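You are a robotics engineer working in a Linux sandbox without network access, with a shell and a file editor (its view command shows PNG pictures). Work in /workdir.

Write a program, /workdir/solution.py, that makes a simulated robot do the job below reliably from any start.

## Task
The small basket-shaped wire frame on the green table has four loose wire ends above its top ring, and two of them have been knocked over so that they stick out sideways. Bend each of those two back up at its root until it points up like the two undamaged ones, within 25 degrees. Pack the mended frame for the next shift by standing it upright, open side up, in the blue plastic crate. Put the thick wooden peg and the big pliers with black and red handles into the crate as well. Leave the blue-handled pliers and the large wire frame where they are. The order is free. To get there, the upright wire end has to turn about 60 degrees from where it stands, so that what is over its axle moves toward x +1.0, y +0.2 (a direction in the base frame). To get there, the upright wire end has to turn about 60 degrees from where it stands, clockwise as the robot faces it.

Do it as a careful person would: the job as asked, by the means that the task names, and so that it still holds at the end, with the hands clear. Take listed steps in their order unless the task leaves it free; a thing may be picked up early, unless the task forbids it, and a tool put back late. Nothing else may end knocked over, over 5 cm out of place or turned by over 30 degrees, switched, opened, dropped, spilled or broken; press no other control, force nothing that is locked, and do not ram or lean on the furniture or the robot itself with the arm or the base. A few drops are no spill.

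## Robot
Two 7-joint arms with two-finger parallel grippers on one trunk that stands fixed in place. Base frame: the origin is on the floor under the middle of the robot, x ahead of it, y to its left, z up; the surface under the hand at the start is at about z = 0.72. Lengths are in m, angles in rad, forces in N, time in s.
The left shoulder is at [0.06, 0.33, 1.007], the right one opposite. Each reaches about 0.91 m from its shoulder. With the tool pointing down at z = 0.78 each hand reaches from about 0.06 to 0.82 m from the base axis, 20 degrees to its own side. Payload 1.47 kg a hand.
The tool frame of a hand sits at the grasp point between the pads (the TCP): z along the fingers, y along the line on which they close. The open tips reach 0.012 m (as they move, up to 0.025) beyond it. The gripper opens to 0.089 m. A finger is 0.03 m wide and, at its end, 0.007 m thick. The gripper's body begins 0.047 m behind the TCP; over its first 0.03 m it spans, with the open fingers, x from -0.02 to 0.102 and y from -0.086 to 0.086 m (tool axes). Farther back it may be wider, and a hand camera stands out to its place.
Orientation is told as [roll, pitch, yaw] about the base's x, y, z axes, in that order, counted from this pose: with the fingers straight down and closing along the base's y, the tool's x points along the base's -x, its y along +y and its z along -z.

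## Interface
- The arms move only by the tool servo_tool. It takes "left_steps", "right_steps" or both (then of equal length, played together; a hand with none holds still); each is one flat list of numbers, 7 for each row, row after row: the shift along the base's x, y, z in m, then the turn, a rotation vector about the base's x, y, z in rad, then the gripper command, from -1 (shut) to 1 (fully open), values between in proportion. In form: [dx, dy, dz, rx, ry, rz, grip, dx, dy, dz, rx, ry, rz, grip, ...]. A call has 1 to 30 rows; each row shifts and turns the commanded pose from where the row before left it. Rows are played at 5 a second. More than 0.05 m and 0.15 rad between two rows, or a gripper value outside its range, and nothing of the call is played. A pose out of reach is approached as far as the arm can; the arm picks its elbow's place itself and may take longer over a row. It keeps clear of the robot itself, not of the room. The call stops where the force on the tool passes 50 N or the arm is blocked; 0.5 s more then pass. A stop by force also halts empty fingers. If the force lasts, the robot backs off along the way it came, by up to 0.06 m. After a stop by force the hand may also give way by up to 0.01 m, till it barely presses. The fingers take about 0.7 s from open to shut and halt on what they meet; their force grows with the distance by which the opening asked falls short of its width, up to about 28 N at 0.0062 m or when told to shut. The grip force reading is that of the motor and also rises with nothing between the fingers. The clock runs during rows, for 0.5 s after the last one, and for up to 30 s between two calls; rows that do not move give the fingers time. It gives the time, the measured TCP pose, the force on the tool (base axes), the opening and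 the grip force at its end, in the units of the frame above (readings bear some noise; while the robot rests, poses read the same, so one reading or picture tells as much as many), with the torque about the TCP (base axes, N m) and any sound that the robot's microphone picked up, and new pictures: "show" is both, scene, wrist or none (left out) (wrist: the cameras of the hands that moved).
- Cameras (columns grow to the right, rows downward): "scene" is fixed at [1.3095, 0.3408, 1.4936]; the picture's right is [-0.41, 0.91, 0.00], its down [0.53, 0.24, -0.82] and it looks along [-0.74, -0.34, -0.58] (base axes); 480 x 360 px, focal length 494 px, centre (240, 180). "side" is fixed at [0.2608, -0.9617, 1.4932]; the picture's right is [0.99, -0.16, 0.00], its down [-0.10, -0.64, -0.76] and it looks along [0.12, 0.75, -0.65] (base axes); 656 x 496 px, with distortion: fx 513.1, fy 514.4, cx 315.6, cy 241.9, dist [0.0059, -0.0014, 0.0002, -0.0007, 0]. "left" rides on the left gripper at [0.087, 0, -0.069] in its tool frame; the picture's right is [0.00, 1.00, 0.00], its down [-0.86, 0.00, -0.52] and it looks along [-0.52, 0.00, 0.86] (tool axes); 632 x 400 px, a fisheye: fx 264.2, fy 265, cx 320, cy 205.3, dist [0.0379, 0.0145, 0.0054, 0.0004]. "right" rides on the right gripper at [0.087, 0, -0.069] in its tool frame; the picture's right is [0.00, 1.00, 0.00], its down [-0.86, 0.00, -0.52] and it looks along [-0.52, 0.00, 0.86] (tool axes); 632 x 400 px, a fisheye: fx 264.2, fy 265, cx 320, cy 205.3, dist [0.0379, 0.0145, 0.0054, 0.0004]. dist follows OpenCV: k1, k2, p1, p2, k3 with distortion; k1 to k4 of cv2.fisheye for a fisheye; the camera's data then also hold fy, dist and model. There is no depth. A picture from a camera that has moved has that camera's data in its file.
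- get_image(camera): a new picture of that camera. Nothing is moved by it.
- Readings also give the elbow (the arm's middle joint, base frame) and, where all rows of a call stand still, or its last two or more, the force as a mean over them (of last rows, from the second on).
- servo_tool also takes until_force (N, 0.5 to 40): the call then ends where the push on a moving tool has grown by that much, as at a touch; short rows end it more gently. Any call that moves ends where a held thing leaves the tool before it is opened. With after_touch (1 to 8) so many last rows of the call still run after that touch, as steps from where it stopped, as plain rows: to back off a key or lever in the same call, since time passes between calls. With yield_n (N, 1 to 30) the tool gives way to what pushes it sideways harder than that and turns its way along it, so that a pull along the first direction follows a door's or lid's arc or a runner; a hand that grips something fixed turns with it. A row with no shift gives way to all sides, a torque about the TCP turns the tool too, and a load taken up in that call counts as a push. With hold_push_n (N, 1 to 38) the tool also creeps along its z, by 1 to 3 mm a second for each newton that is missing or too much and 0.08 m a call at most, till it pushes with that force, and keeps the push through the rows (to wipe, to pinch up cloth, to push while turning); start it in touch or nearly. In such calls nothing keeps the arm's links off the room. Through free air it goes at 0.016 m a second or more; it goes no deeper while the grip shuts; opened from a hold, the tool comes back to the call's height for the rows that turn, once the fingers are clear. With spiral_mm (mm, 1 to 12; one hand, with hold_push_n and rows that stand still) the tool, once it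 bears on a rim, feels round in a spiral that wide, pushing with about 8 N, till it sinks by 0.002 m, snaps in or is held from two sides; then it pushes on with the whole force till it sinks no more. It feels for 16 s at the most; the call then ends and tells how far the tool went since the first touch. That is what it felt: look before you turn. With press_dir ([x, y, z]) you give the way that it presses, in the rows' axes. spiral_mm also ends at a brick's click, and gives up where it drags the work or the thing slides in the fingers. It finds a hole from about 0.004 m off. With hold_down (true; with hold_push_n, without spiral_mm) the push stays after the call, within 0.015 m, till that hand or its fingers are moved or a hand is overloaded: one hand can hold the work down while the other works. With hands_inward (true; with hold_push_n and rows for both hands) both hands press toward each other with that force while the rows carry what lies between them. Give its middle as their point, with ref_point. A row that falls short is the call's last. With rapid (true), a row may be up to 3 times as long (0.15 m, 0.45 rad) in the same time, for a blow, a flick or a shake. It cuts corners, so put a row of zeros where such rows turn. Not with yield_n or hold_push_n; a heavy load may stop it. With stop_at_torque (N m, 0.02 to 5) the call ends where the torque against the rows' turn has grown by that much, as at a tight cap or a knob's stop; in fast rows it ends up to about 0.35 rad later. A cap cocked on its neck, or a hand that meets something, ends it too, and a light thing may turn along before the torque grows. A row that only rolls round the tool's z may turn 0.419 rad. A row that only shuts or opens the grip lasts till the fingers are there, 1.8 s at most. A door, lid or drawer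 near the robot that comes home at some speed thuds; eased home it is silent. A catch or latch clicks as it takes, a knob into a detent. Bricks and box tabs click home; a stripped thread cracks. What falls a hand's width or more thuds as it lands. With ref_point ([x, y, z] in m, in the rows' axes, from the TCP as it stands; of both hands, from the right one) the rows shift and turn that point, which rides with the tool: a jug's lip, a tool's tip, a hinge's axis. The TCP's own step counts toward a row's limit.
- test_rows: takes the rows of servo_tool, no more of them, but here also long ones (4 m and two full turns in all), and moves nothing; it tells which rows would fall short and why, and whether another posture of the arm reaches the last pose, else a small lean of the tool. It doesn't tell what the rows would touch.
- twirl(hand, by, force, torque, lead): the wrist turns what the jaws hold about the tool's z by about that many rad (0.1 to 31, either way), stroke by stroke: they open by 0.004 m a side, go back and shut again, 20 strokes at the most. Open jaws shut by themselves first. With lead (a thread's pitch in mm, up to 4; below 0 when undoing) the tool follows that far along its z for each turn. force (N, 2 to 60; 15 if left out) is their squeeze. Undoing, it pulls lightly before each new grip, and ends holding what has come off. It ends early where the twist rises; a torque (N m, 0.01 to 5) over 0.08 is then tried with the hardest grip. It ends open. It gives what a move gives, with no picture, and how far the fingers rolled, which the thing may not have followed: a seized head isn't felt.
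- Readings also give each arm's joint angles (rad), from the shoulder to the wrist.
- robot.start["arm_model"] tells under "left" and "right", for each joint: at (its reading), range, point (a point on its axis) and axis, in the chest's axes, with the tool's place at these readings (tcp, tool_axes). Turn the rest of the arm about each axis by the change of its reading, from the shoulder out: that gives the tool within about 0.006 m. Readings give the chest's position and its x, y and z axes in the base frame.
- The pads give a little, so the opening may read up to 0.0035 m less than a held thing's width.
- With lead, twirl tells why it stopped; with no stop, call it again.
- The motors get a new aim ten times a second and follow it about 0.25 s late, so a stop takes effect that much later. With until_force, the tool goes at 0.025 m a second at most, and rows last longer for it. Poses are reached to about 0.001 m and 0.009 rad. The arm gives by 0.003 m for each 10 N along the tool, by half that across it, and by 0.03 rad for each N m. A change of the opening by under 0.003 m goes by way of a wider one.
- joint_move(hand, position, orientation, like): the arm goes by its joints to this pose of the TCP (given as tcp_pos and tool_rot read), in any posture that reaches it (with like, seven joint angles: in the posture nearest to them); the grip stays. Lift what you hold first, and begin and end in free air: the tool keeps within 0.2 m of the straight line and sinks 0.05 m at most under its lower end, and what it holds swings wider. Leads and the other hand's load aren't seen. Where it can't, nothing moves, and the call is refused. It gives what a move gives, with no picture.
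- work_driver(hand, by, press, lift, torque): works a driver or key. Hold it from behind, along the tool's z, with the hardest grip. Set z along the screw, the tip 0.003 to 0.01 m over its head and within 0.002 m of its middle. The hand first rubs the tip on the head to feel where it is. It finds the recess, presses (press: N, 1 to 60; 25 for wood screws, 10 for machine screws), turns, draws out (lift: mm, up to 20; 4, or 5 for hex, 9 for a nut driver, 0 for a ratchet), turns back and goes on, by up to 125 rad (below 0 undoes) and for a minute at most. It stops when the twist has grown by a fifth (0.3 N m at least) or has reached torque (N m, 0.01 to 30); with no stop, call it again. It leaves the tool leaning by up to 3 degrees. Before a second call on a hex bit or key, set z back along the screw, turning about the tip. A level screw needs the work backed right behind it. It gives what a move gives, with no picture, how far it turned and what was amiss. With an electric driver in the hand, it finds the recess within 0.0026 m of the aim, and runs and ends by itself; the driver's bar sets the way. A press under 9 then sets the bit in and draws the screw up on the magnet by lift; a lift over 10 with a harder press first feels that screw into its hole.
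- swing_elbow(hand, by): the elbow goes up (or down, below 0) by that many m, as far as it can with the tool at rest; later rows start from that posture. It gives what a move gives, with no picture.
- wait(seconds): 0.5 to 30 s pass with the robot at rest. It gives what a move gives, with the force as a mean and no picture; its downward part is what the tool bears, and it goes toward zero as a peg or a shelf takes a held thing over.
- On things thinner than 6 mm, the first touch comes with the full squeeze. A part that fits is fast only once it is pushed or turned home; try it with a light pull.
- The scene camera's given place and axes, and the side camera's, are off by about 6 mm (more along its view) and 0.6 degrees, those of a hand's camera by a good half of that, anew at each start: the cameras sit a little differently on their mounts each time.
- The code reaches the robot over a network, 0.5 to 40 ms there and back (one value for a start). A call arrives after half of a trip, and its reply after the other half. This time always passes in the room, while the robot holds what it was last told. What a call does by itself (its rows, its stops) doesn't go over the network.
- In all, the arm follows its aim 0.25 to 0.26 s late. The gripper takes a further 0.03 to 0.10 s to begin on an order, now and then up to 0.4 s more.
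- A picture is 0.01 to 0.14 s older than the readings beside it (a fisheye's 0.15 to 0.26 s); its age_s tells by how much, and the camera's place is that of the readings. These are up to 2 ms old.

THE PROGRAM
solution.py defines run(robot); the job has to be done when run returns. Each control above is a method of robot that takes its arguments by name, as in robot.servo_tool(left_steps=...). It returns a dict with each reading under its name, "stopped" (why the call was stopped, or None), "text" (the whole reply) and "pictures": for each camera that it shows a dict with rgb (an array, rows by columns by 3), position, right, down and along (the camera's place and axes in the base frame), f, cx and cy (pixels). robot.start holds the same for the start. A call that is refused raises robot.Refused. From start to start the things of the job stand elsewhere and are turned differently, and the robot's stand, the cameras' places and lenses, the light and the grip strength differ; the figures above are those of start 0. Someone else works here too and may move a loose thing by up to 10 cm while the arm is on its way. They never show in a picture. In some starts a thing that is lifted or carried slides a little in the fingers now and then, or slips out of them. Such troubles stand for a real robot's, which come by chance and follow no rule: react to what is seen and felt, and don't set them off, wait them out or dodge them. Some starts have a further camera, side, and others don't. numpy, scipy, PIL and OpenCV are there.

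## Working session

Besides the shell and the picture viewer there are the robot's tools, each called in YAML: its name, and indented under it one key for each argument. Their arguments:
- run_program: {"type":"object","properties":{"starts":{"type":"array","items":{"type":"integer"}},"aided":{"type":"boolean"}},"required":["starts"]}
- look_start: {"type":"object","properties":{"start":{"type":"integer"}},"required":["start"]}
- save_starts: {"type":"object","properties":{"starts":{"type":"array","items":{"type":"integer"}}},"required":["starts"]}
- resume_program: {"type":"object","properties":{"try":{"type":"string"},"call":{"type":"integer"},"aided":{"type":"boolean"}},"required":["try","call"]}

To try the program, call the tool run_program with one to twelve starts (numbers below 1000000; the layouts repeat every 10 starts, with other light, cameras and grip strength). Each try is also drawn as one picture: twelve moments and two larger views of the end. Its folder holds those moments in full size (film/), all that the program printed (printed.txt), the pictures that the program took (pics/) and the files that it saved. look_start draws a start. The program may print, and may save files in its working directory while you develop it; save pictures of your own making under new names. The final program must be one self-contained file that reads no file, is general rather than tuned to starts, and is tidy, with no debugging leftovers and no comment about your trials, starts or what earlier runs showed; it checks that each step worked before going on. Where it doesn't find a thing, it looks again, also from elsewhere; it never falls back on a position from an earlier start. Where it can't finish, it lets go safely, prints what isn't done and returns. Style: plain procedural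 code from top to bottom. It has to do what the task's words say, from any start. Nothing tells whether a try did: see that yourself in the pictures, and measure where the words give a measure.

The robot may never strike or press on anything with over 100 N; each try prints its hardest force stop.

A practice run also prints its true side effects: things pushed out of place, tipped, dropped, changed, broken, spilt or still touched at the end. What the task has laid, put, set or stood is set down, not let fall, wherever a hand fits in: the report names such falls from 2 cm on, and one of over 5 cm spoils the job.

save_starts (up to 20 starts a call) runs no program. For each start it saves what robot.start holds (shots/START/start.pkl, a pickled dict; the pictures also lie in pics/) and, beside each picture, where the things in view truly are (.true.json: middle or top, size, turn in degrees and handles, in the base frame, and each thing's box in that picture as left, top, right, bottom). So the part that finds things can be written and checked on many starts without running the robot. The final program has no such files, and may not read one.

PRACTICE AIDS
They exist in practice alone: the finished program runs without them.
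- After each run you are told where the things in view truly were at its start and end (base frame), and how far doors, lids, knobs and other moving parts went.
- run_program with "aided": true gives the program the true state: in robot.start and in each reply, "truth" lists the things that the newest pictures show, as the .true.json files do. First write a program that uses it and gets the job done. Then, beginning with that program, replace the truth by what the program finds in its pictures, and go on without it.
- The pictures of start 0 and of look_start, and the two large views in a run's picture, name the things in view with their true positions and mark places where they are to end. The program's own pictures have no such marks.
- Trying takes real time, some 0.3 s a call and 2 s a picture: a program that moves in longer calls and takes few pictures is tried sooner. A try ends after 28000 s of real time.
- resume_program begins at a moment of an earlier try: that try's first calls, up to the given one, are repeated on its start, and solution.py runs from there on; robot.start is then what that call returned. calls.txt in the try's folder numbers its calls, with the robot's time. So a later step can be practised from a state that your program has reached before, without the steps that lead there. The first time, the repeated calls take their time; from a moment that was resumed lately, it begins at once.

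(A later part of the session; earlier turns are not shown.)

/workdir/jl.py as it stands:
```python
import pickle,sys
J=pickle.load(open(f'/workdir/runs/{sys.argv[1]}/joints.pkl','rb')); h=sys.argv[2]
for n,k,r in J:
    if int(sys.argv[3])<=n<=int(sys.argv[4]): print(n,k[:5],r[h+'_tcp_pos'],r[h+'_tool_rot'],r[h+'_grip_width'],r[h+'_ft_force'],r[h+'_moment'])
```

```bash
cd /workdir && sed -n 1,330p p4_job.py
```

```text
# ---------------------------------------------------------------- looking

FINDERS = {"frame": find_rings, "peg": find_peg, "pliers": find_pliers}
ENOUGH = {"crate": 0.9, "big frame": 0.35, "frame": 0.6, "peg": 0.7, "pliers": 0.62}
MIDDLE, EXTENT, CELL = np.array([0.55, 0.0, TABLE]), np.array([0.4, 0.8]), 0.005
# Where a hand looks out from: x, y to its own side, z, yaw to its own side.
LOOKOUTS = ((0.5, 0.0, 1.12, 0.0), (0.42, 0.42, 1.15, 0.5), (0.45, 0.2, 1.15, 1.57), (0.32, 0.5, 1.15, 2.2),
            (0.64, 0.15, 1.1, 0.3), (0.3, 0.05, 1.1, 0.0))


def hands():
    """The hand on the crate's side, and the other one."""
    return ("right", "left") if "crate" in SEEN and SEEN["crate"]["at"][1] < 0 else ("left", "right")


def use(robot, hand):
    """Get the other arm out of the way, and this one ready."""
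    park(robot, "left" if hand == "right" else "right")
    unwind(robot, hand)


def look(robot, hand):
    """Take a picture with a hand's camera; one with a clear view of the table votes on where the cloth is bare."""
    pose = pose_now(hand)
    pic = robot.get_image(camera=hand)["pictures"][hand]
    pic = prepare(pic, pose[:3], axes_of(pose), NOW[hand + "_grip_width"])
    if hand in HELD and HELD[hand][0] == "frame":   # its wires would cut up the crate's outline
        pic["blue"] = cv2.morphologyEx(pic["blue"], cv2.MORPH_CLOSE, np.ones((21, 21), np.uint8))
    elif hand in HELD:
        load = project(pic, pose[:3] + load_points(hand) @ axes_of(pose).T)
        cv2.fillConvexPoly(pic["valid"], cv2.convexHull(load.astype(np.int32)), 0)
    elif pose[2] > 0.96 and not in_crate(pose[:3]):
        pixels = project(pic, CLOTH["grid"])
        bare, shown = (ndimage.minimum_filter(sample(layer, pixels), 5) > 0.5
                       for layer in (pic["green"] * (ndimage.maximum_filter(pic["ridge"], 3) < 0.06), pic["valid"]))
        CLOTH["votes"] += (bare - 0.3 * shown) / np.sum((CLOTH["grid"] - pic["position"]) ** 2, -1)
    return pic


def look_out(robot, hand, lookout):
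    x, y, z, yaw = lookout
    use(robot, hand)
    travel(robot, hand, make_pose((x, SIDE[hand] * y, z), SIDE[hand] * yaw), exact=False)
    return look(robot, hand)


def look_down(robot, hand, at, z, yaws, short=0.0, tried=()):
    """Look from over a place (or short of it), as far as the arm reaches and with a yaw not yet tried if it can.

    Gives the picture and the yaw.
    """
    inward = (SHOULDER * (1, SIDE[hand], 1) - at) * (1, 1, 0)
    inward /= np.linalg.norm(inward)
    options = []
    for yaw, pull, rise in itertools.product(yaws, np.arange(0, 0.3, 0.03), (0, 0.04, 0.1)):
        place = (at[0], at[1], z + rise) + pull * inward - short * heading(yaw)
        cost = 0.1 * (pull + rise) + 0.1 * sum(np.cos(yaw - old) > 0.6 for old in tried)
        options.append(([make_pose(place, yaw)], cost, None))
    pose = first_reachable(robot, ranked(hand, options, hand_points(OPEN), wanted=0.04))["poses"][0]
    travel(robot, hand, pose, exact=False)
    return look(robot, hand), pose[3]


def floor_at(point):
    return TABLE + CRATE_FLOOR * in_crate(point)


def find(name, pic, centre, half):
    """The peg, the pliers or the small frame near a place in a picture, or None."""
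    thing = FINDERS[name](pic, centre, half, floor_at(centre))
    if thing["score"] > 0.3 and floor_at(thing["at"]) != thing["at"][2]:
        thing = FINDERS[name](pic, thing["at"], 0.04, floor_at(thing["at"]))
    if thing["score"] < ENOUGH[name]:
        return None
    if name == "frame":
        thing["yaw"], thing["leans"], thing["sure"] = find_ends([(pic, thing["foot"])])
    return thing


def survey(robot):
    """Find roughly where everything is."""
    for hand, lookout in [("left", LOOKOUTS[0]), ("right", LOOKOUTS[1])] + [(h, l) for l in LOOKOUTS for h in SIDE]:
        pic = look_out(robot, hand, lookout)
        found = {name: find(name, pic, MIDDLE, EXTENT) for name in FINDERS if name not in SEEN}
        if "crate" not in SEEN:
            found["crate"] = find_crate(pic)
        elif "big frame" not in SEEN and hand == hands()[1]:
            found["big frame"] = find_big_frame(pic)
        SEEN.update({name: thing for name, thing in found.items() if thing and thing["score"] >= ENOUGH[name]})
        if len(SEEN) == len(ENOUGH):
            break
    if "crate" not in SEEN:
        raise Lost("the crate is not to be seen")
    locate_crate(robot)
    for name in ("frame", "peg"):
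        if name in SEEN:
            locate(robot, name)
    return True


def search(robot, name):
    """Look for a lost thing from all lookouts."""
    for hand in hands():
        for lookout in LOOKOUTS:
            thing = find(name, look_out(robot, hand, lookout), MIDDLE, EXTENT)
            if thing:
                return thing
    raise Lost(f"the {name} is not to be seen")


def locate_crate(robot):
    hand = hands()[0]
    use(robot, hand)
    for yaws in ([np.pi / 2, -np.pi / 2], [0.5, -0.5]):
        crate = find_crate(look_down(robot, hand, SEEN["crate"]["at"], 1.1, SEEN["crate"]["yaw"] + np.array(yaws))[0])
        if crate["score"] >= ENOUGH["crate"]:
            SEEN["crate"] = crate
            return
    raise Lost("the crate could not be measured")


def locate(robot, name):
    """Measure a thing from close by; of the frame also how its wire ends stand, from two to four sides."""
    guess, tried, views, misses = SEEN.get(name) or search(robot, name), [], [], 0
    for _ in range(10):
        packer, helper = hands()
        near = in_crate(guess["at"]) or apart(guess["at"], SHOULDER * (1, SIDE[packer], 1)) < 0.76
        hand = packer if near else helper
        use(robot, hand)
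        yaws = guess["yaw"] + np.pi / 4 + circle(4) if name == "frame" else circle(12)
        pic, yaw = look_down(robot, hand, guess["at"], 0.98, yaws, 0.05 * (name == "frame" or misses > 0), tried)
        tried.append(yaw)
        thing = find(name, pic, guess["at"], 0.2)
        if thing is None:
            misses += 1
            if misses == 6:
                break
            if misses == 3:
                guess, tried, views = search(robot, name), [], []
            continue
        moved = apart(thing["at"], guess["at"])
        guess = SEEN[name] = thing
        CLOTH["votes"][gap(CLOTH["grid"], set(SEEN) - {name}) < 0.035] = 1000   # nothing else lies there
        if moved > (0.02 if views else 0.05):
            tried, views = [], []
        elif name != "frame":
            return
        else:
            views.append((pic, thing["foot"]))
            thing["at"][:2] = np.mean([foot[:2] for _, foot in views], 0)
            thing["yaw"], thing["leans"], thing["sure"] = find_ends(views)
            if len(views) == 4 or (len(views) > 1 and thing["sure"] > 0.1):
                return
    raise Lost(f"the {name} could not be measured")


def confirm(robot, hand, name):
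    """Make sure that a thing still is where it was measured; give the small shift that this picture suggests."""
    thing = SEEN[name]
    again = FINDERS[name](look(robot, hand), thing["at"], 0.04, thing["at"][2])
    if (again["score"] < (0.15 if name == "pliers" else 0.4) or apart(again["at"], thing["at"]) > 0.02
            or abs(np.sin(again.get("yaw", thing["yaw"]) - thing["yaw"])) > 0.15):
        raise Failed(f"the {name} is no longer where it was")
    shift = (again["at"] - thing["at"]) * (0.5 if name == "frame" else 1.0)
    if name == "pliers":   # lengthwise, a close view is less sure
        shift -= 0.6 * (shift @ heading(thing["yaw"])) * heading(thing["yaw"])
    thing["at"] = thing["at"] + shift
    return shift


# ---------------------------------------------------------------- picking up

def grasp_options(hand, grip, thing):
    """Poses that grip a thing, with their costs."""
    at, yaw = thing["at"], thing["yaw"]
    if grip == "ring":
        return [(make_pose(at + (RING_R - 0.002) * heading(azimuth) + (RING_H - 0.013) * UP,
                           azimuth + side * np.pi / 2, np.radians(8), azimuth), 0)
                for azimuth in yaw + np.pi / 4 + circle(4) for side in (-1, 1)]
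    if grip in ("both handles", "neck"):   # where the pliers balance, fingertips on the table; or to shut them first
        along = -0.019 if grip == "both handles" else 0.02
        return [(make_pose(laid([along, 0], at + 0.018 * UP, yaw), yaw + flip), 0.001 * flip)
                for flip in (0, np.pi) if (thing["spread"] > 0.15) == (grip == "neck")]
    if grip == "one handle":
        return [(make_pose(laid(opened([-0.018, side * 0.022], thing["spread"]), at + 0.0235 * UP, yaw),
                           yaw - side * (0.12 + thing["spread"] / 2) + flip), 0.001 * flip)
                for side in (-1, 1) for flip in (0, np.pi)]
    if thing["standing"]:
        leans = np.radians([0, -12] if hand == hands()[0] else [0, 15, -15, 30, -30])
        return [(make_pose(at + 0.092 * UP, turn, lean, turn), 0.025 * abs(lean)) for turn in circle(16) for lean in leans]
    return [(make_pose(at + 0.028 * UP, yaw + flip), 0) for flip in (0, np.pi)]


def plan_grasp(robot, name):
    """The best way to grip a thing, with the hand on the crate's side if that has room for it.

    Its poses are above the thing, just over it and on it; its label is the grip.
    """
    grips = {"frame": ["ring"], "peg": ["peg"], "pliers": ["both handles", "neck", "one handle"]}[name]
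    skip = ("basket",) if name == "frame" else (name,)
    for least, hand, grip in itertools.product((0.008, 0.002, -0.01), hands(), grips):
        options = [([shifted(pose, 0.09 * UP), shifted(pose, 0.03 * UP), pose], cost, grip)
                   for pose, cost in grasp_options(hand, grip, SEEN[name])]
        plans = [plan for plan in ranked(hand, options, hand_points(GRIPS[grip][0]), skip) if plan["room"] > least]
        if plans:
            use(robot, hand)
            plan = first_reachable(robot, plans, needed=False)
            if plan:
                above = plan["poses"][0]
                asides = [([shifted(above, 0.03 * heading(a))], 0.005, None) for a in circle(12)] + [([above], 0, None)]
                plan["poses"][0] = ranked(hand, asides, hand_points(OPEN), skip, wanted=0.02)[0]["poses"][0]
                return plan
    raise Failed(f"neither hand gets at the {name}")


def pick(robot, name):
    """Pick a thing up; pliers that gape are only pressed shut."""
    plan = plan_grasp(robot, name)
    hand, (above, over, on), (opening, least, most) = plan["hand"], plan["poses"], GRIPS[plan["label"]]
    travel(robot, hand, above)
    shift = confirm(robot, hand, name)
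    over, on = shifted(over, shift), shifted(on, shift)
    set_fingers(robot, hand, opening)
    if glide(robot, hand, [over], until_force=6) or glide(robot, hand, [on], 0.003, until_force=5):
        if pose_now(hand)[2] > on[2] + 0.005:
            if clearance(on, hand_points(opening), set(SEEN) - {"big frame"}) < 0.03:
                SEEN["big frame"]["radius"] += 0.015
            raise Failed(f"the hand met something on its way to the {name}")
    if name != "peg":
        confirm(robot, hand, name)
    width = set_fingers(robot, hand, 0.0)
    if not least < width < most:
        raise Failed(f"the fingers missed the {name}")
    if plan["label"] == "neck":
        set_fingers(robot, hand, OPEN)
        move(robot, hand, shifted(on, 0.09 * UP), 0.02, exact=False)
        return
    HELD[hand] = name, SEEN.pop(name), pose_now(hand), width
    move(robot, hand, shifted(on, LIFT * UP), 0.008, exact=False)


# ---------------------------------------------------------------- putting down

def carried_to(hand, at, turn):
    """The hand's pose that sets what it holds at a place, turned about the vertical."""
    _, thing, pose, _ = HELD[hand]
    spin = turned(turn * UP)
    return np.array([*(at + spin @ (pose[:3] - thing["at"])), pose[3] + turn, *(spin[:2, :2] @ pose[4:])])


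def crate_spots(hand):
    """Places in the crate, turns and costs: peg in a near corner, frame at the far end, pliers across between them."""
    name, thing, pose, _ = HELD[hand]
    crate = SEEN["crate"]
    if name == "pliers":
        places, best = plane((-0.06, 0), (0.03, 0.018), 0.006, 0), (-0.06, 0)
        turns = crate["yaw"] - thing["yaw"] + np.array([np.pi / 2, -np.pi / 2])
    elif name == "frame":
        places, best, turns = plane((0.03, 0), (0.06, 0.03), 0.01, 0), (0.075, 0), crate["yaw"] - pose[3] + circle(8)
    elif thing["standing"]:
        places, best, turns = plane((-0.07, 0), (0.07, 0.09), 0.01, 0), (-0.13, 0.04), crate["yaw"] - pose[3] + circle(4)
    else:
        places, best = plane((-0.05, 0), (0.06, 0.06), 0.01, 0), (-0.11, 0)
        turns = crate["yaw"] - thing["yaw"] + circle(4)
    weights = (0.7, 0.1) if name == "peg" else (0.3, 0.02)
    return [(laid((u, v), crate["at"] + CRATE_FLOOR * UP, crate["yaw"]), turn, np.abs((u - best[0], abs(v) - best[1])) @ weights)
            for u, v, _ in places.reshape(-1, 3) for turn in turns]


def bare_room():
    """For each point of the table's grid, how far the cloth is bare around it."""
    parts, _ = ndimage.label(CLOTH["votes"] <= 0)
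    bare = (parts == 0) | (np.bincount(parts.ravel()) < 80)[parts]
    return ndimage.distance_transform_edt(np.pad(bare, 1))[1:-1, 1:-1] * CELL


def on_cloth(values, points):
    """The values of the table's grid under some points."""
    return ndimage.map_coordinates(values, np.moveaxis((points - CLOTH["grid"][0, 0])[..., :2] / CELL, -1, 0), order=0)


def table_spots(name, thing):
    """Free places on the table that both hands reach, with turns and costs, best first."""
    room = bare_room()
    places = CLOTH["grid"][::4, ::4][room[::4, ::4] > 0.03]
    beyond = np.linalg.norm((np.abs(places) - SHOULDER * (1, -1, 1))[:, :2], axis=1) - (0.76 if name == "frame" else 0.7)
    places, beyond, spots = places[beyond < 0], beyond[beyond < 0], []
    for turn in wrap(circle(18)) if name != "peg" or not thing["standing"] else [0.0]:
        points = places[:, None] + (outline(name, thing) - thing["at"])[::2] @ turned(turn * UP).T
        free = on_cloth(room, points[:, points[0, :, 2] < TABLE + 0.06]).min(1)
        clear = np.min([gap(points + rise * UP, (name,)).min(1) for rise in (0, 0.1, 0.125)], 0)
        costs = (0.5 * np.maximum(0.1 - free, 0) + 0.5 * np.maximum(0.08 - clear, 0) + 0.2 * np.maximum(beyond + 0.04, 0)
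                 + 0.02 * np.linalg.norm(places - thing["at"], axis=1) + 0.005 * abs(turn) * (name == "pliers"))
        fits = np.minimum(free, clear) > (0.012 if name == "frame" else 0.022)
        spots += [(at, turn, cost) for at, cost in zip(places[fits], costs[fits])]
    return sorted(spots, key=lambda spot: spot[2])


def carry(robot, hand, goal):
    """Take what a hand holds to a pose, low and over bare cloth for as much of the way as can be."""
    start, load = pose_now(hand), load_points(hand)
    room = np.minimum(bare_room(), gap(CLOTH["grid"] + 0.02 * UP))

    def risk(way):
        poses = poses_along(start, way)
        height = poses[:, 2] - min(start[2], goal[2])
        free = on_cloth(room, poses[:, None, :3] + load[::3] @ np.swapaxes(axes_of(poses), 1, 2)).min(1)
        sweeps = (height < 0.04) & (free < 0.008) & (HELD[hand][0] != "pliers")   # should it slide down
        return np.sum(0.05 + height + 3 * np.maximum(0.06 + 0.2 * height - free, 0) + sweeps)

    points = np.vstack([hand_points(HELD[hand][3]), load])
    at_ends = clearance([start, goal], points)
    wanted = min(0.02, at_ends - max(at_ends / 2, 0.003))
    stops = plane((start + goal) / 2, np.abs(goal - start)[:2] / 2 + 0.1, 0.02, 0).reshape(-1, 3)
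    plain = way_to(hand, goal)
    ways = [[np.array([*at[:2], start[2], *first[3:]]), np.array([*at[:2], goal[2], *second[3:]]), goal]
            for at in [start, *stops[on_cloth(room, stops) > 0.012]]
            for first, second in ((start, start), (start, goal), (goal, goal))]
    for way in sorted([plain, *ways], key=risk):
        poses = poses_along(start, way)
        if way is plain or (for_hand(hand, poses)[1] > 0 and clearance(poses[::4], points) > wanted
                            and clearance(poses, points) > wanted):
            break
    follow(robot, hand, way)


def confirm_crate(robot, hand):
    """Make sure, from above it, that the crate still stands where it was measured."""
```

```bash
cd /workdir && sed -n 330,580p p4_job.py
```

```text
    """Make sure, from above it, that the crate still stands where it was measured."""
    crate, pose = SEEN["crate"], pose_now(hand)
    if find_crate(look(robot, hand), crate)["score"] < 0.9:
        with contextlib.suppress(Lost):
            locate_crate(robot)
        if apart(crate["at"], SEEN["crate"]["at"]) > 0.018 or abs(crate["yaw"] - SEEN["crate"]["yaw"]) > 0.08:
            raise Failed("the crate is no longer where it was")
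        travel(robot, hand, pose)


def put(robot, hand, spots):
    """Set what a hand holds down at the best of some spots, and draw the hand back."""
    name, thing, _, width = HELD[hand]
    release = min(width + (0.03 if name == "frame" else 0.018), OPEN)
    options = []
    for at, turn, cost in spots:
        pose = carried_to(hand, at, turn)
        height = CRATE_H + (0.035 if name == "frame" else 0.06) if in_crate(at) else LIFT
        options.append(([shifted(pose, height * UP), pose], cost, (at, turn)))
    plans = ranked(hand, options, np.vstack([hand_points(release), load_points(hand)]))
    plan = first_reachable(robot, [plan for plan in plans if plan["room"] > 0])
    (above, down), (at, turn) = plan["poses"], plan["label"]
    carry(robot, hand, above)
    if in_crate(at):
        confirm_crate(robot, hand)
        if glide(robot, hand, [shifted(down, LIFT * UP)], until_force=5) and pose_now(hand)[2] > down[2] + 0.06:
            raise Failed(f"the {name} met something on its way into the crate")
    if not glide(robot, hand, [shifted(down, -0.02 * UP)], 0.002, until_force=3):
        raise Failed(f"the {name} did not come to rest")
    del HELD[hand]
    SEEN[name] = dict(thing, at=at, yaw=thing["yaw"] + turn)
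    set_fingers(robot, hand, release)
    move(robot, hand, shifted(pose_now(hand), 0.04 * UP), 0.015, exact=False)
    move(robot, hand, shifted(down, max(above[2] - down[2], 0.11) * UP), exact=False)
    set_fingers(robot, hand, OPEN)


def put_aside(robot):
    """Set what is held down on the table."""
    for hand, (name, thing, *_) in list(HELD.items()):
        put(robot, hand, table_spots(name, thing)[:400])


def get_clear(robot):
    """After a mishap: lift both hands clear, and open those that hold nothing."""
    for hand in SIDE:
        if hand not in HELD and ASKED[hand] < 0.035:
            set_fingers(robot, hand, min(NOW[hand + "_grip_width"] + 0.025, OPEN))
        pose = pose_now(hand)
        if pose[2] < 0.95:
            glide(robot, hand, [shifted(pose, (0.95 - pose[2]) * UP)], 0.02)
        if hand not in HELD and ASKED[hand] < OPEN:
            set_fingers(robot, hand, OPEN)


# ---------------------------------------------------------------- bending

def stroke_plans(hand, index, shares=(1.0, 0.6)):
    """Ways to pinch a wire end from both sides and swing it up about its root, by one of these shares of the way.

    The poses are those before, during and after the stroke.
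    """
    frame = SEEN["frame"]
    azimuth, lean = frame["yaw"] + index * np.pi / 2, frame["leans"][index]
    root = frame["at"] + RING_R * heading(azimuth) + RING_H * UP
    options = []
    for share, across, flip in itertools.product(shares, np.radians(np.arange(8, 80, 10)), (0, np.pi)):
        swing = share * (lean - UPRIGHT) + GIVE
        steepest = max(abs(lean - across), abs(lean - across - swing))
        if steepest < np.radians(44):
            poses = [make_pose(root + 0.038 * end_direction(azimuth, a), azimuth + flip, a - across, azimuth)
                     for a in np.linspace(lean, lean - swing, int(swing / 0.135) + 2)]
            cost = 0.04 * (1 - share) + 0.006 * (steepest + across) + 0.003 * (hand != hands()[0])
            options.append(([backed(poses[0], 0.075), *poses, backed(poses[-1], 0.075)], cost, None))
    return ranked(hand, options, hand_points(0.036, first=4), (index,), wanted=0.02)


def easy_to_bend(indices, room, spare):
    """Whether each of these wire ends can be bent up in one stroke, with so much room and reach to spare."""
    return all(any(plan["room"] > room and plan["spare"] > spare for hand in hands() for plan in stroke_plans(hand, index, [1.0]))
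               for index in indices)


def bending_spots(indices):
    """The best spots on the table where the frame's bent ends are easy to get at."""
    frame, spots = SEEN["frame"], []
    for at, turn, cost in table_spots("frame", frame)[:1500]:
        SEEN["frame"] = dict(frame, at=at, yaw=frame["yaw"] + turn)
        if easy_to_bend(indices, 0.018, 0.02):
            spots.append((at, turn, cost))
            if len(spots) == 12:
                break
    SEEN["frame"] = frame
    return spots


def bend(robot, index):
    """One stroke on a wire end."""
    plans = max(([plan for plan in stroke_plans(hand, index) if plan["room"] > 0.003] for hand in hands()),
                key=lambda plans: plans[0]["merit"] if plans else -1)
    if not plans:
        raise Failed("there is no room to bend a wire end")
    hand = plans[0]["hand"]
    use(robot, hand)
    before, *arc, _ = first_reachable(robot, plans)["poses"]
    travel(robot, hand, before)
    start, *arc = shifted(np.array(arc), confirm(robot, hand, "frame"))
    set_fingers(robot, hand, 0.036)
    move(robot, hand, start, until_force=6)
    confirm(robot, hand, "frame")
    set_fingers(robot, hand, 0.0)
    stopped = glide(robot, hand, arc, turn=0.149)
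    set_fingers(robot, hand, 0.036)
    move(robot, hand, backed(pose_now(hand), 0.075), 0.025, exact=False)
    set_fingers(robot, hand, OPEN)
    if stopped:
        raise Failed(f"the stroke was stopped: {stopped}")


def bent_ends(limit):
    """Numbers of the wire ends that lean out by more than so many degrees, the worst first."""
    off = SEEN["frame"]["leans"] - UPRIGHT
    return [int(i) for i in np.argsort(-off) if off[i] > np.radians(limit)]


# ---------------------------------------------------------------- the job

def attempts(robot, step, count):
    """Repeat a step until it reports that all is well; mishaps are cleared up in between."""
    troubles = []
    for _ in range(count):
        try:
            if step():
                return True
        except (Failed, robot.Refused) as trouble:
            print("Trouble:", trouble)
            troubles.append(str(trouble))
            with contextlib.suppress(Failed, robot.Refused):
                get_clear(robot)
            if isinstance(trouble, Lost) or troubles.count(str(trouble)) > 3:
                break
    return False


def peg_crowds_relay():
    """Whether the peg takes up the place on the table at which the pliers have to change hands."""
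    if not {"peg", "pliers"} <= set(SEEN) or apart(SEEN["pliers"]["at"], SHOULDER * (1, SIDE[hands()[0]], 1)) < 0.72:
        return False
    cramped = table_spots("pliers", SEEN["pliers"])
    peg = SEEN.pop("peg")
    roomy = table_spots("pliers", SEEN["pliers"])
    SEEN["peg"] = peg
    return not cramped or cramped[0][2] > roomy[0][2] + 0.012


def packed(name):
    """Whether a thing is in the crate, and leaves the frame its place there."""
    if not in_crate(SEEN[name]["at"]):
        return False
    return ("frame" in SEEN and in_crate(SEEN["frame"]["at"])) or crate_place(outline(name, SEEN[name]))[:, 0].max() < 0.01


def pack(robot, name):
    """Bring a thing into the crate, by way of the table if only the far hand reaches it."""
    def step():
        if not HELD:
            locate(robot, name)
            if packed(name):
                return True
            pick(robot, name)
        packer = hands()[0]
        if packer in HELD and HELD[packer][0] == name:
            put(robot, packer, crate_spots(packer))
        else:
            put_aside(robot)
    return attempts(robot, step, 10)


def mend(robot):
    """Bend the wire ends up; the frame is first moved to a freer place where the hands lack room."""
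    done = []

    def step():
        put_aside(robot)
        locate(robot, "frame")
        bent = bent_ends(10 if done.count("stroke") < 5 else 18)
        if not bent:
            return True
        spots = done.count("move") < 3 and not easy_to_bend(bent, 0.01, 0.004) and bending_spots(bent)
        if spots:
            pick(robot, "frame")
            done.append("move")
            put(robot, *HELD, spots)
        else:
            bend(robot, bent[0])
            done.append("stroke")
    return attempts(robot, step, 14)


def still_to_do(robot):
    """Look into the crate, and list what is not as it should be."""
    undone = []
    for name in ("pliers", "peg", "frame"):
        if not attempts(robot, lambda: locate(robot, name) or True, 2) or not in_crate(SEEN[name]["at"]):
            undone.append(name)
    if "frame" not in SEEN or np.abs(SEEN["frame"]["leans"] - UPRIGHT).max() > np.radians(20):
        undone.append("wire ends")
    return undone


def let_go(robot):
    """Leave both hands empty and clear of everything."""
    with contextlib.suppress(Failed, robot.Refused):
        for hand in list(HELD):
            glide(robot, hand, [shifted(pose_now(hand), (TABLE - pose_now(hand)[2]) * UP)], 0.005, until_force=3)
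            HELD.pop(hand)
            set_fingers(robot, hand, min(NOW[hand + "_grip_width"] + 0.02, OPEN))
            get_clear(robot)
        for hand in SIDE:
            park(robot, hand)


def run(robot):
    for store in (NOW, ASKED, SEEN, HELD, CLOTH):
        store.clear()
    NOW.update(robot.start)
    ASKED.update(left=OPEN, right=OPEN)
    CLOTH["grid"] = plane(MIDDLE, EXTENT, CELL, TABLE)
    CLOTH["votes"] = np.zeros(CLOTH["grid"].shape[:2])
    undone = ["pliers", "peg", "wire ends", "frame"]
    attempts(robot, lambda: survey(robot), 2)
    for _ in range(2 if "crate" in SEEN else 0):
        if "pliers" in undone:
            if peg_crowds_relay():
                pack(robot, "peg")
            pack(robot, "pliers")
        if "wire ends" in undone:
            mend(robot)
        if "wire ends" in undone or "frame" in undone:
            pack(robot, "frame")
        if "peg" in undone:
            pack(robot, "peg")
        attempts(robot, lambda: put_aside(robot) or True, 3)
        undone = still_to_do(robot)
        if not undone:
            break
    let_go(robot)
    for name in undone:
        print("Not done:", "the wire ends do not all stand up" if name == "wire ends" else f"packing the {name}")
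```

```bash
cd /workdir && cat lg.sh; for r in 018_start0 018_start4; do echo "=== $r"; ./lg.sh $r; done
```

```text
#!/bin/bash
# lg.sh RUN [extra exclude regex]
grep -v -E "fit_rings|first_reachable|set_fingers|survey frame|joint_move|find_crate .* [0-9.]+  \(${2:+|$2}" /workdir/runs/$1/log.txt | sed -e 's/ ([0-9.]*s)$//' -e 's/stopped in row//' -e 's/the force on the tool//' -e 's/changed by as much as was asked;*/touch/' -e "s/'[a-z]*_ft_force'/F/" -e "s/, '[a-z]*_grip_force'/ g/" -e 's/ 0.72 \]/]/' -e 's/  */ /g' -e 's/np.float64//g' -e 's/ tilt 0$//' | cut -c1-${W:-170}
=== 018_start0
[21] #10 locate_crate crate [0.682 0.251] yaw 0 sc 0.98 | true [0.681, 0.258, 0.806] yaw 180.0
[31] #16 locate frame [ 0.64 -0.05 0.72] yaw 13 sc 0.91 leans [ 4 64 65 3] sure 0.22 | true [0.64, -0.05, 0.77] yaw 180.0
[33] #19 locate peg [ 0.368 -0.23 ] yaw 0 sc 0.91 standing | true [0.37, -0.233, 0.78] yaw 87.0
[42] #23 locate pliers [ 0.431 -0.464 ] yaw 261 sc 0.89 spread 1 | true [0.423, -0.469, 0.728] yaw -98.0
[42] #24 plan_grasp right one handle [ 0.41 -0.44 0.74 -1.6 0. 0. ] room 0.014
[49] #28 confirm pliers [-0.001 -0.004] sc 0.93
[57] #32 confirm pliers [-0. -0.002] sc 0.47
[60] #34 pick pliers right w 0.0177 gf 28.0 F [0.3, -0.6, -3.3] M [0.05, 0.08, 0.0]
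[70] #38 carry right w 0.0177 gf 27.8 F [-0.2, 0.0, -3.7] M [0.04, -0.11, -0.01]
[70] call 39 24 (right hand): touch [0.5184, -0.1954, 0.7455] {F: [-0.4, 0.1, -2.8] g: 28.0}
[79] #43 put right w 0.0886 gf 0.1 F [-0.2, -1.0, -0.3] M [-0.02, 0.03, 0.01]
[92] #49 locate pliers [ 0.496 -0.212 ] yaw 141 sc 0.89 spread 1 | true [0.494, -0.192, 0.728] yaw 142.0
[92] #50 plan_grasp left both handles [ 0.51 -0.22 0.74 2.46 0. 0. ] room 0.041
[97] #53 confirm pliers [0.001 0.007] sc 0.91
[104] confirm FAILED the pliers is no longer where it was
[104] pick FAILED the pliers is no longer where it was
[114] #64 locate pliers [ 0.538 -0.193 ] yaw 125 sc 0.82 spread 31 | true [0.548, -0.174, 0.728] yaw 141.0
[114] #65 plan_grasp left one handle [ 0.51 -0.22 0.74 1.8 0. 0. ] room 0.044
[118] #67 confirm pliers [-0.003 -0.002] sc 0.91
[125] #71 confirm pliers [0. 0.002] sc 0.37
[129] #73 pick pliers left w 0.0176 gf 28.2 F [-0.3, 0.1, -3.6] M [-0.06, 0.08, 0.0]
[141] #78 carry left w 0.0176 gf 28.1 F [0.6, -0.7, -3.5] M [0.02, -0.12, 0.04]
[141] #79 find_crate [0.682 0.251] 0.94 check
[150] call 81 23 (left hand): touch [0.6629, 0.2562, 0.7604] {F: [-0.5, -0.3, -1.4] g: 28.0}
[159] #85 put left w 0.0887 gf 0.1 F [0.4, -0.5, -0.2] M [0.01, -0.05, 0.0]
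[160] #88 locate pliers [0.624 0.249 0.733] yaw 269 sc 0.89 spread 30 | true [0.601, 0.239, 0.741] yaw -76.0
[160] #89 plan_grasp left neck [0.62 0.23 0.75 4.69 0. 0. ] room 0.034
[163] #91 confirm pliers [ 0.001 -0.001] sc 0.90
[168] call 94 10 (left hand): touch [0.6254, 0.2278, 0.7585] {F: [-0.5, 0.9, 1.2] g: 0.3}
[171] pick FAILED the hand met something on its way to the pliers
[176] #99 locate pliers [0.621 0.25 0.733] yaw 268 sc 0.88 spread 28 | true [0.601, 0.24, 0.741] yaw -77.0
[176] #100 plan_grasp left neck [0.62 0.23 0.75 4.68 0. 0. ] room 0.031
[178] #102 confirm pliers [ 0.003 -0.001] sc 0.91
[186] #106 confirm pliers [-0.001 -0. ] sc 0.73
=== 018_start4
[24] #10 locate_crate crate [0.586 0.302] yaw 0 sc 0.99 | true [0.581, 0.308, 0.806] yaw 180.0
[31] #16 locate frame [ 0.542 -0.005 ] yaw 14 sc 0.96 leans [ 4 68 65 3] sure 0.14 | true [0.54, 0.0, 0.77] yaw 180.0
[33] #19 locate peg [ 0.536 -0.199 ] yaw 0 sc 0.94 standing | true [0.529, -0.196, 0.78] yaw 122.0
[48] #25 locate pliers [ 0.272 -0.501 ] yaw 269 sc 0.86 spread 1 | true [0.261, -0.501, 0.728] yaw -91.0
[48] #26 plan_grasp right both handles [ 0.27 -0.48 0.74 -1.59 0. 0. ] room 0.020
[59] #30 confirm pliers [-0.002 -0. ] sc 0.88
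[67] #34 confirm pliers [-0.001 0.001] sc 0.58
[71] #36 pick pliers right w 0.0611 gf 27.5 F [-0.6, -1.0, -3.1] M [0.0, 0.0, -0.01]
[78] #40 carry right w 0.0611 gf 27.2 F [0.1, -0.3, -2.8] M [0.03, 0.01, -0.02]
[78] call 41 23 (right hand): touch [0.396, -0.2037, 0.7414] {F: [-0.5, -0.5, -2.2] g: 27.6}
[88] #45 put right w 0.0884 gf 0.1 F [-0.3, -0.7, -0.5] M [0.0, 0.01, 0.03]
[97] #51 locate pliers [ 0.392 -0.225 ] yaw 249 sc 0.90 spread 0 | true [0.381, -0.217, 0.728] yaw -111.0
[97] #52 plan_grasp left both handles [ 0.4 -0.21 0.74 4.35 0. 0. ] room 0.035
[104] #54 confirm pliers [-0.002 0.004] sc 0.94
[110] call 57 10 (left hand): touch [0.3973, -0.2015, 0.7445] {F: [0.0, 0.8, 0.0] g: 0.2}
[112] pick FAILED the hand met something on its way to the pliers
[120] #65 locate pliers [ 0.342 -0.246 ] yaw 290 sc 0.90 spread 31 | true [0.319, -0.266, 0.728] yaw -55.0
[120] #66 plan_grasp left neck [ 0.35 -0.26 0.74 1.91 0. 0. ] room 0.031
[126] #68 confirm pliers [-0.005 -0.007] sc 0.88
[133] #72 confirm pliers [ 0.001 -0.003] sc 0.56
```

```bash
cd /workdir && grep -n "call\|FAILED" runs/018_start8/log.txt | cut -c1-300; cat runs/018_start8/printed.txt | head -30
```

```text
23:[98]   call 54 stopped in row 1 (right hand): the force on the tool passed its limit at 50 N (the re [0.3139, -0.6061, 0.7409] {'right_ft_force': [-0.8, 0.2, 0.9], 'right_mean force': [-0.85, 0.42, 3.16], 'right_grip_force': 27.4}
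28:[109]   call 59 stopped in row 23 (right hand): the force on the tool changed by as much as was asked [0.4217, -0.2047, 0.7412] {'right_ft_force': [-1.0, 0.6, -2.8], 'right_grip_force': 27.3}
46:[183]   call 91 stopped in row 23 (left hand): the force on the tool changed by as much as was asked; [0.5229, 0.3109, 0.7544] {'left_ft_force': [0.3, -0.3, -1.9], 'left_grip_force': 27.6}
69:[224]   call 117 stopped in row 25 (left hand): the force on the tool changed by as much as was asked; [0.5074, -0.123, 0.8037] {'left_ft_force': [0.1, 0.6, 0.0], 'left_grip_force': 26.3}
125:[333]   call 188 stopped in row 24 (left hand): the force on the tool changed by as much as was asked; [0.567, 0.3052, 0.8173] {'left_ft_force': [0.5, 0.6, 1.2], 'left_grip_force': 25.9}
145:[383]   call 216 stopped in row 24 (left hand): the force on the tool changed by as much as was asked; [0.4499, 0.3436, 0.8265] {'left_ft_force': [-0.2, -0.6, 0.5], 'left_grip_force': 28.1}
```

```bash
cd /workdir && cat sp.py; cat tr.py; python3 tr.py 018_start4 pliers | head -30; python3 tr.py 018_start0 pliers | head -30
```

```text
import sys
exec(open('/workdir/dev.py').read())
P=runpics(sys.argv[1])
if len(sys.argv)==2: print([(n,p['hand'][0]) for n,p in P.items()])
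else:
    ns=[min(P,key=lambda k:abs(k-int(a))) for a in sys.argv[3:]]
    sheet([P[n]['rgb'] for n in ns],3,float(sys.argv[2]),ns)
import sys
exec(open('/workdir/dev.py').read())
P=runpics(sys.argv[1])
N={"frame": "small started wire frame", "peg": "thick wooden mandrel", "pliers": "combination pliers", "crate": "plastic crate","blue":"small blue pliers","big":"large wire frame"}
for w in sys.argv[2:]:
    last=None
    for n,p in P.items():
        for t in p['truth'] or []:
            if t['name']==N[w]:
                s=(t['centre'],t.get('yaw'),t.get('tilt'))
                if last is None or np.abs(np.array(s[0])-last[0]).max()>.003 or abs((s[1] or 0)-(last[1] or 0))>3: print(w,n,s); last=s
pliers 3 ([0.261, -0.501, 0.728], -91.0, 0)
pliers 51 ([0.381, -0.217, 0.728], -111.0, 0)
pliers 62 ([0.319, -0.266, 0.728], -55.0, 0)
pliers 3 ([0.423, -0.469, 0.728], -98.0, 0)
pliers 49 ([0.494, -0.192, 0.728], 142.0, 0)
pliers 57 ([0.548, -0.174, 0.728], 141.0, 0)
pliers 79 ([0.6, 0.239, 0.971], -76.0, 1)
pliers 88 ([0.601, 0.239, 0.741], -76.0, 0)
```

```bash
cd /workdir && python3 sp.py 018_start4; python3 sp.py 018_start4 1.0 51 54 62 65 68 72 && cp v/m.png v/m4.png; python3 sp.py 018_start0;  python3 sp.py 018_start0 1.0 49 53 57 64 88 91 && cp v/m.png v/m0.png; sed -n 1,200p runs/018_start4/calls.txt | sed -n 50,62p | cut -c1-250
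```

```text
[(3, 'l'), (6, 'r'), (10, 'l'), (13, 'l'), (16, 'l'), (19, 'l'), (25, 'r'), (30, 'r'), (34, 'r'), (51, 'l'), (54, 'l'), (62, 'l'), (65, 'l'), (68, 'l'), (72, 'l')]
[(3, 'l'), (6, 'r'), (10, 'l'), (13, 'l'), (16, 'l'), (19, 'l'), (23, 'r'), (28, 'r'), (32, 'r'), (49, 'l'), (53, 'l'), (57, 'l'), (64, 'l'), (67, 'l'), (71, 'l'), (79, 'l'), (88, 'l'), (91, 'l'), (99, 'l'), (102, 'l'), (106, 'l')]
50 97.4 s servo_tool
51 97.4 s get_image
52 98.6 s test_rows
53 103.9 s servo_tool
54 104.0 s get_image
55 106.7 s servo_tool
56 109.7 s servo_tool
57 112.4 s servo_tool
58 115.2 s servo_tool
59 116.4 s servo_tool
60 116.6 s test_rows
61 117.6 s servo_tool
62 117.6 s get_image
```

View /workdir/v/m4.png

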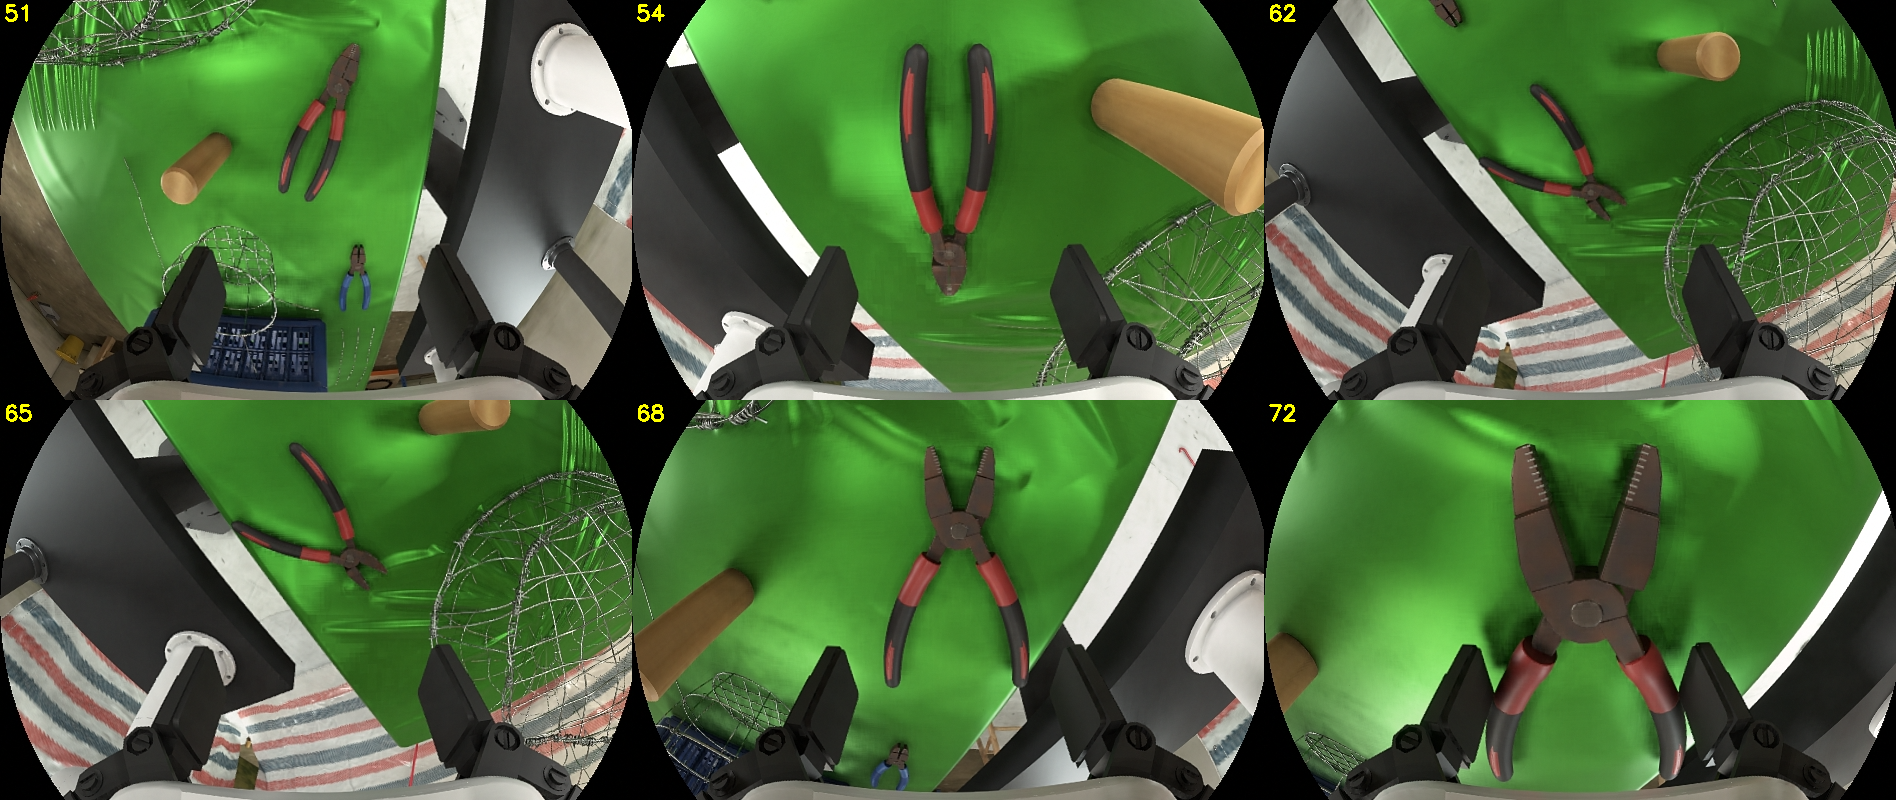

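View /workdir/v/m0.png

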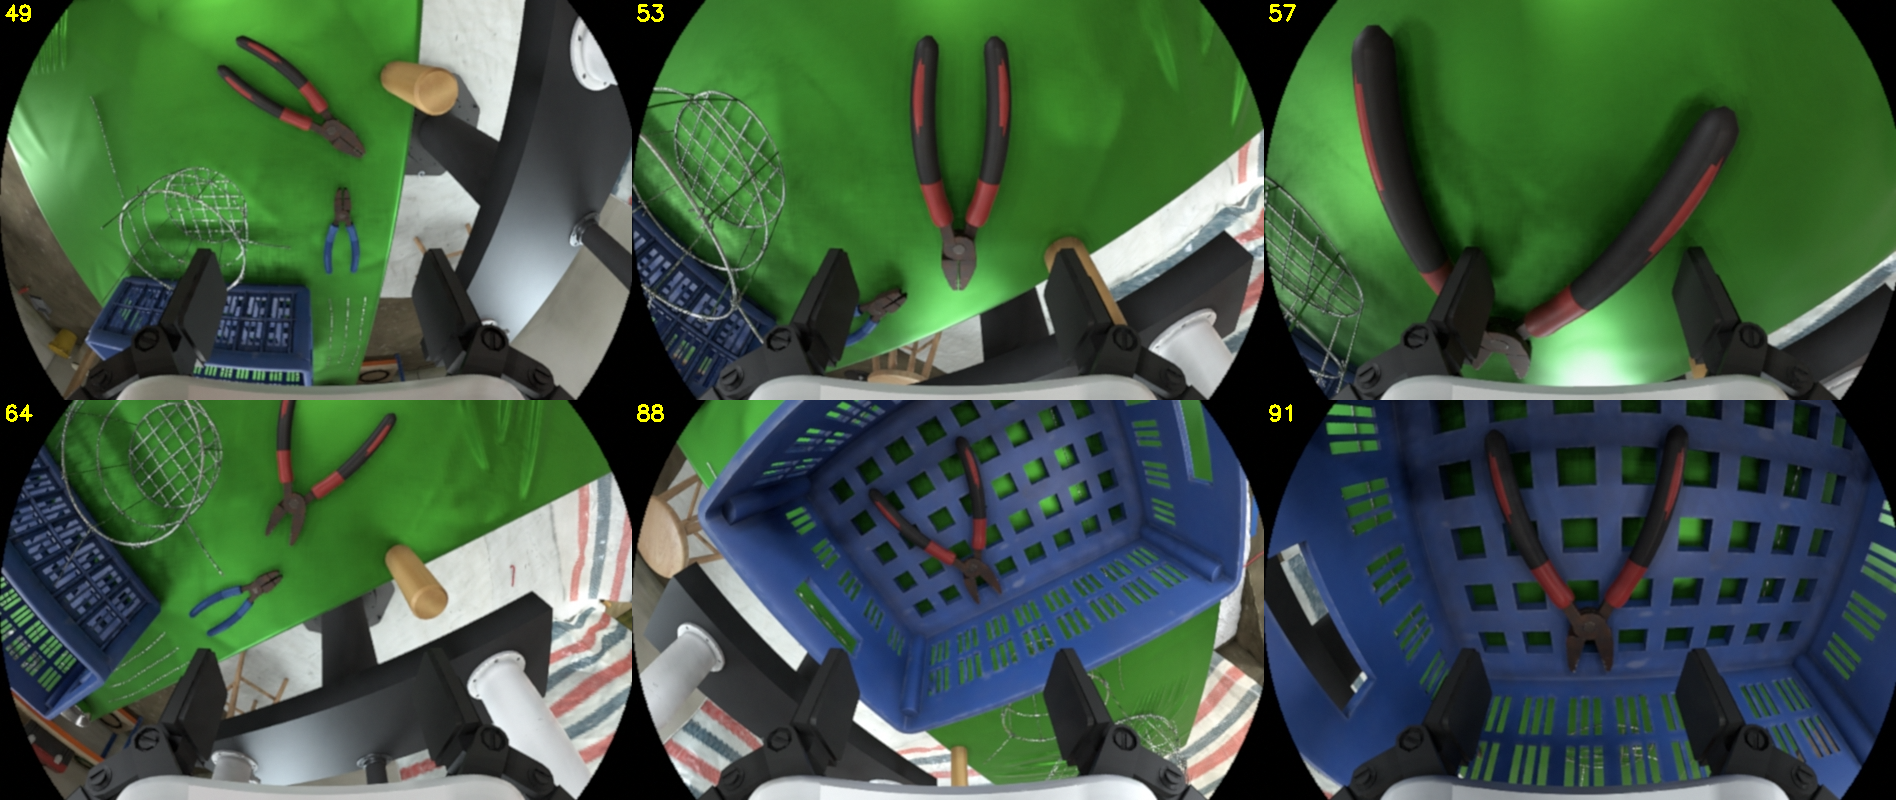

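```bash
cd /workdir && sed -n 14,26p runs/018_start8/log.txt | cut -c1-330; python3 jl.py 018_start8 right 48 56; cat x2.py | head -40; python3 sp.py 018_start8 1.0 46 50 53
```

```text
[73] #40 locate peg [ 0.311 -0.089  0.72 ] yaw 0 sc 0.96 standing | true [0.31, -0.09, 0.78] yaw 34.0 tilt 0 (0.3s)
[73] #40 survey frame [0.54 0.   0.72] yaw 14 sc 0.92 leans [ 4 65 64  4] sure 0.27 | true [0.54, 0.0, 0.77] yaw 180.0 tilt 0; peg [ 0.311 -0.089  0.72 ] yaw 0 sc 0.96 standing | true [0.31, -0.09, 0.78] yaw 34.0 tilt 0; pliers [ 0.3   -0.618  0.72 ] yaw 237 sc 0.86 spread 0 | true [0.294, -0.616, 0.728] yaw -122.0 tilt 0; crate
[79] #42 first_reachable right [ 0.3  -0.62  0.98 -5.24  0.    0.  ] room 0.046 merit 0.049 of 360 (0.0s)
[88] #46 locate pliers [ 0.303 -0.622  0.72 ] yaw 237 sc 0.89 spread 0 | true [0.294, -0.616, 0.728] yaw -122.0 tilt 0 (1.5s)
[88] #47 first_reachable right [ 0.31 -0.61  0.74 -5.29  0.    0.  ] room 0.016 merit 0.024 of 1 (0.0s)
[88] #47 plan_grasp right both handles [ 0.31 -0.61  0.74 -5.29  0.    0.  ] room 0.016 (0.0s)
[91] #49 confirm pliers [-0.001  0.001] sc 0.89 (0.8s)
[93] #50 set_fingers 0.086 right w 0.0861 gf 0.1 F [0.2, 0.5, 0.6] M [-0.03, 0.01, 0.0] (0.0s)
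[98] #53 confirm pliers [-0.     0.001] sc 0.69 (0.8s)
[98]   call 54 stopped in row 1 (right hand): the force on the tool passed its limit at 50 N (the re [0.3139, -0.6061, 0.7409] {'right_ft_force': [-0.8, 0.2, 0.9], 'right_mean force': [-0.85, 0.42, 3.16], 'right_grip_force': 27.4}
[100] #54 set_fingers 0.000 right w 0.0617 gf 27.4 F [-0.8, 0.2, 0.9] M [0.07, 0.02, -0.02] (0.0s)
[102] #55 pick pliers right w 0.0617 gf 28.1 F [0.3, 0.6, -4.0] M [0.0, 0.03, 0.0] (1.5s)
[102] #56 first_reachable right [ 0.42 -0.2   0.74 -5.29  0.    0.  ] room 0.053 merit 0.023 of 337 (0.0s)
48 servo [0.3133, -0.6085, 0.8272] [0.002, 0.007, 1.004] 0.0889 [-0.1, 1.3, 0.1] [0.0, -0.01, 0.02]
50 servo [0.3133, -0.6085, 0.8274] [-0.002, 0.007, 1.004] 0.0861 [0.2, 0.5, 0.6] [-0.03, 0.01, 0.0]
51 servo [0.3125, -0.6058, 0.7674] [0.005, -0.002, 0.995] 0.0861 [-0.3, -0.5, 0.1] [0.04, -0.02, -0.03]
52 servo [0.3132, -0.6047, 0.7386] [0.0, -0.005, 0.995] 0.0861 [0.3, -0.6, -0.2] [0.02, 0.0, 0.0]
54 servo [0.3139, -0.6061, 0.7409] [0.0, 0.0, 0.995] 0.0617 [-0.8, 0.2, 0.9] [0.07, 0.02, -0.02]
55 servo [0.3125, -0.6062, 0.7777] [-0.002, -0.002, 0.995] 0.0617 [0.3, 0.6, -4.0] [0.0, 0.03, 0.0]

def run(robot):
    NOW.update(robot.start); ASKED.update(left=OPEN, right=OPEN)
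    h = "right"
    park(robot, "left")
    move(robot, h, make_pose((.34, -.3, .9), -1.5))
    def truth():
        r = robot.get_image(camera=h)
        t = [t for t in r["truth"] if t["name"] == "combination pliers"]
        return t[0] if t else None
    for u in (-.02, -.03, -.04, -.011, -.002, .008):
        T = truth(); yaw = np.radians(T["yaw"])
        at = np.array([*T["centre"][:2], TABLE]) + .011 * heading(yaw + np.pi / 2)
        flip = np.pi * (np.cos(yaw + 1.5) < 0)
        w = -1.5 + wrap(yaw + flip + 1.5)
        on = make_pose(laid([u, 0], at + .018 * UP, yaw), w)
        set_fingers(robot, h, OPEN)
        move(robot, h, shifted(on, .03 * UP))
        s = glide(robot, h, [on], .003, until_force=5)
        set_fingers(robot, h, 0)
        print(u, "stopped" if s else "", "z", NOW[h + "_tcp_pos"][2], "w", NOW[h + "_grip_width"], NOW[h + "_grip_force"], NOW[h + "_ft_force"], end=" ")
        move(robot, h, shifted(on, .035 * UP), .005, exact=False)
        def rep(tag):
            T = truth()
            p = pose_now(h)
            local = (np.array(T["centre"]) - p[:3]) @ turned(yaw * UP)
            print(f"{tag}{NOW['time']:.0f}:{1000 * local[0]:.0f},{-1000 * local[2]:.0f}/{T.get('tilt')}", end=" ")
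            return NOW[h + "_grip_width"] < .005
        rep("lift")
        for k in range(2):
            NOW.update(robot.wait(seconds=10)); rep("w")
        for step, n in ((.015, 3), (.03, 3)):
            for k in range(n):
                glide(robot, h, [shifted(on, .095 * UP), shifted(on, .035 * UP)] * 2, step)
                if rep(f"s{step}@"): break
        print()
        glide(robot, h, [shifted(on, -.005 * UP)], .002, until_force=3)
        set_fingers(robot, h, .085)
        move(robot, h, shifted(on, .12 * UP), exact=False)
```

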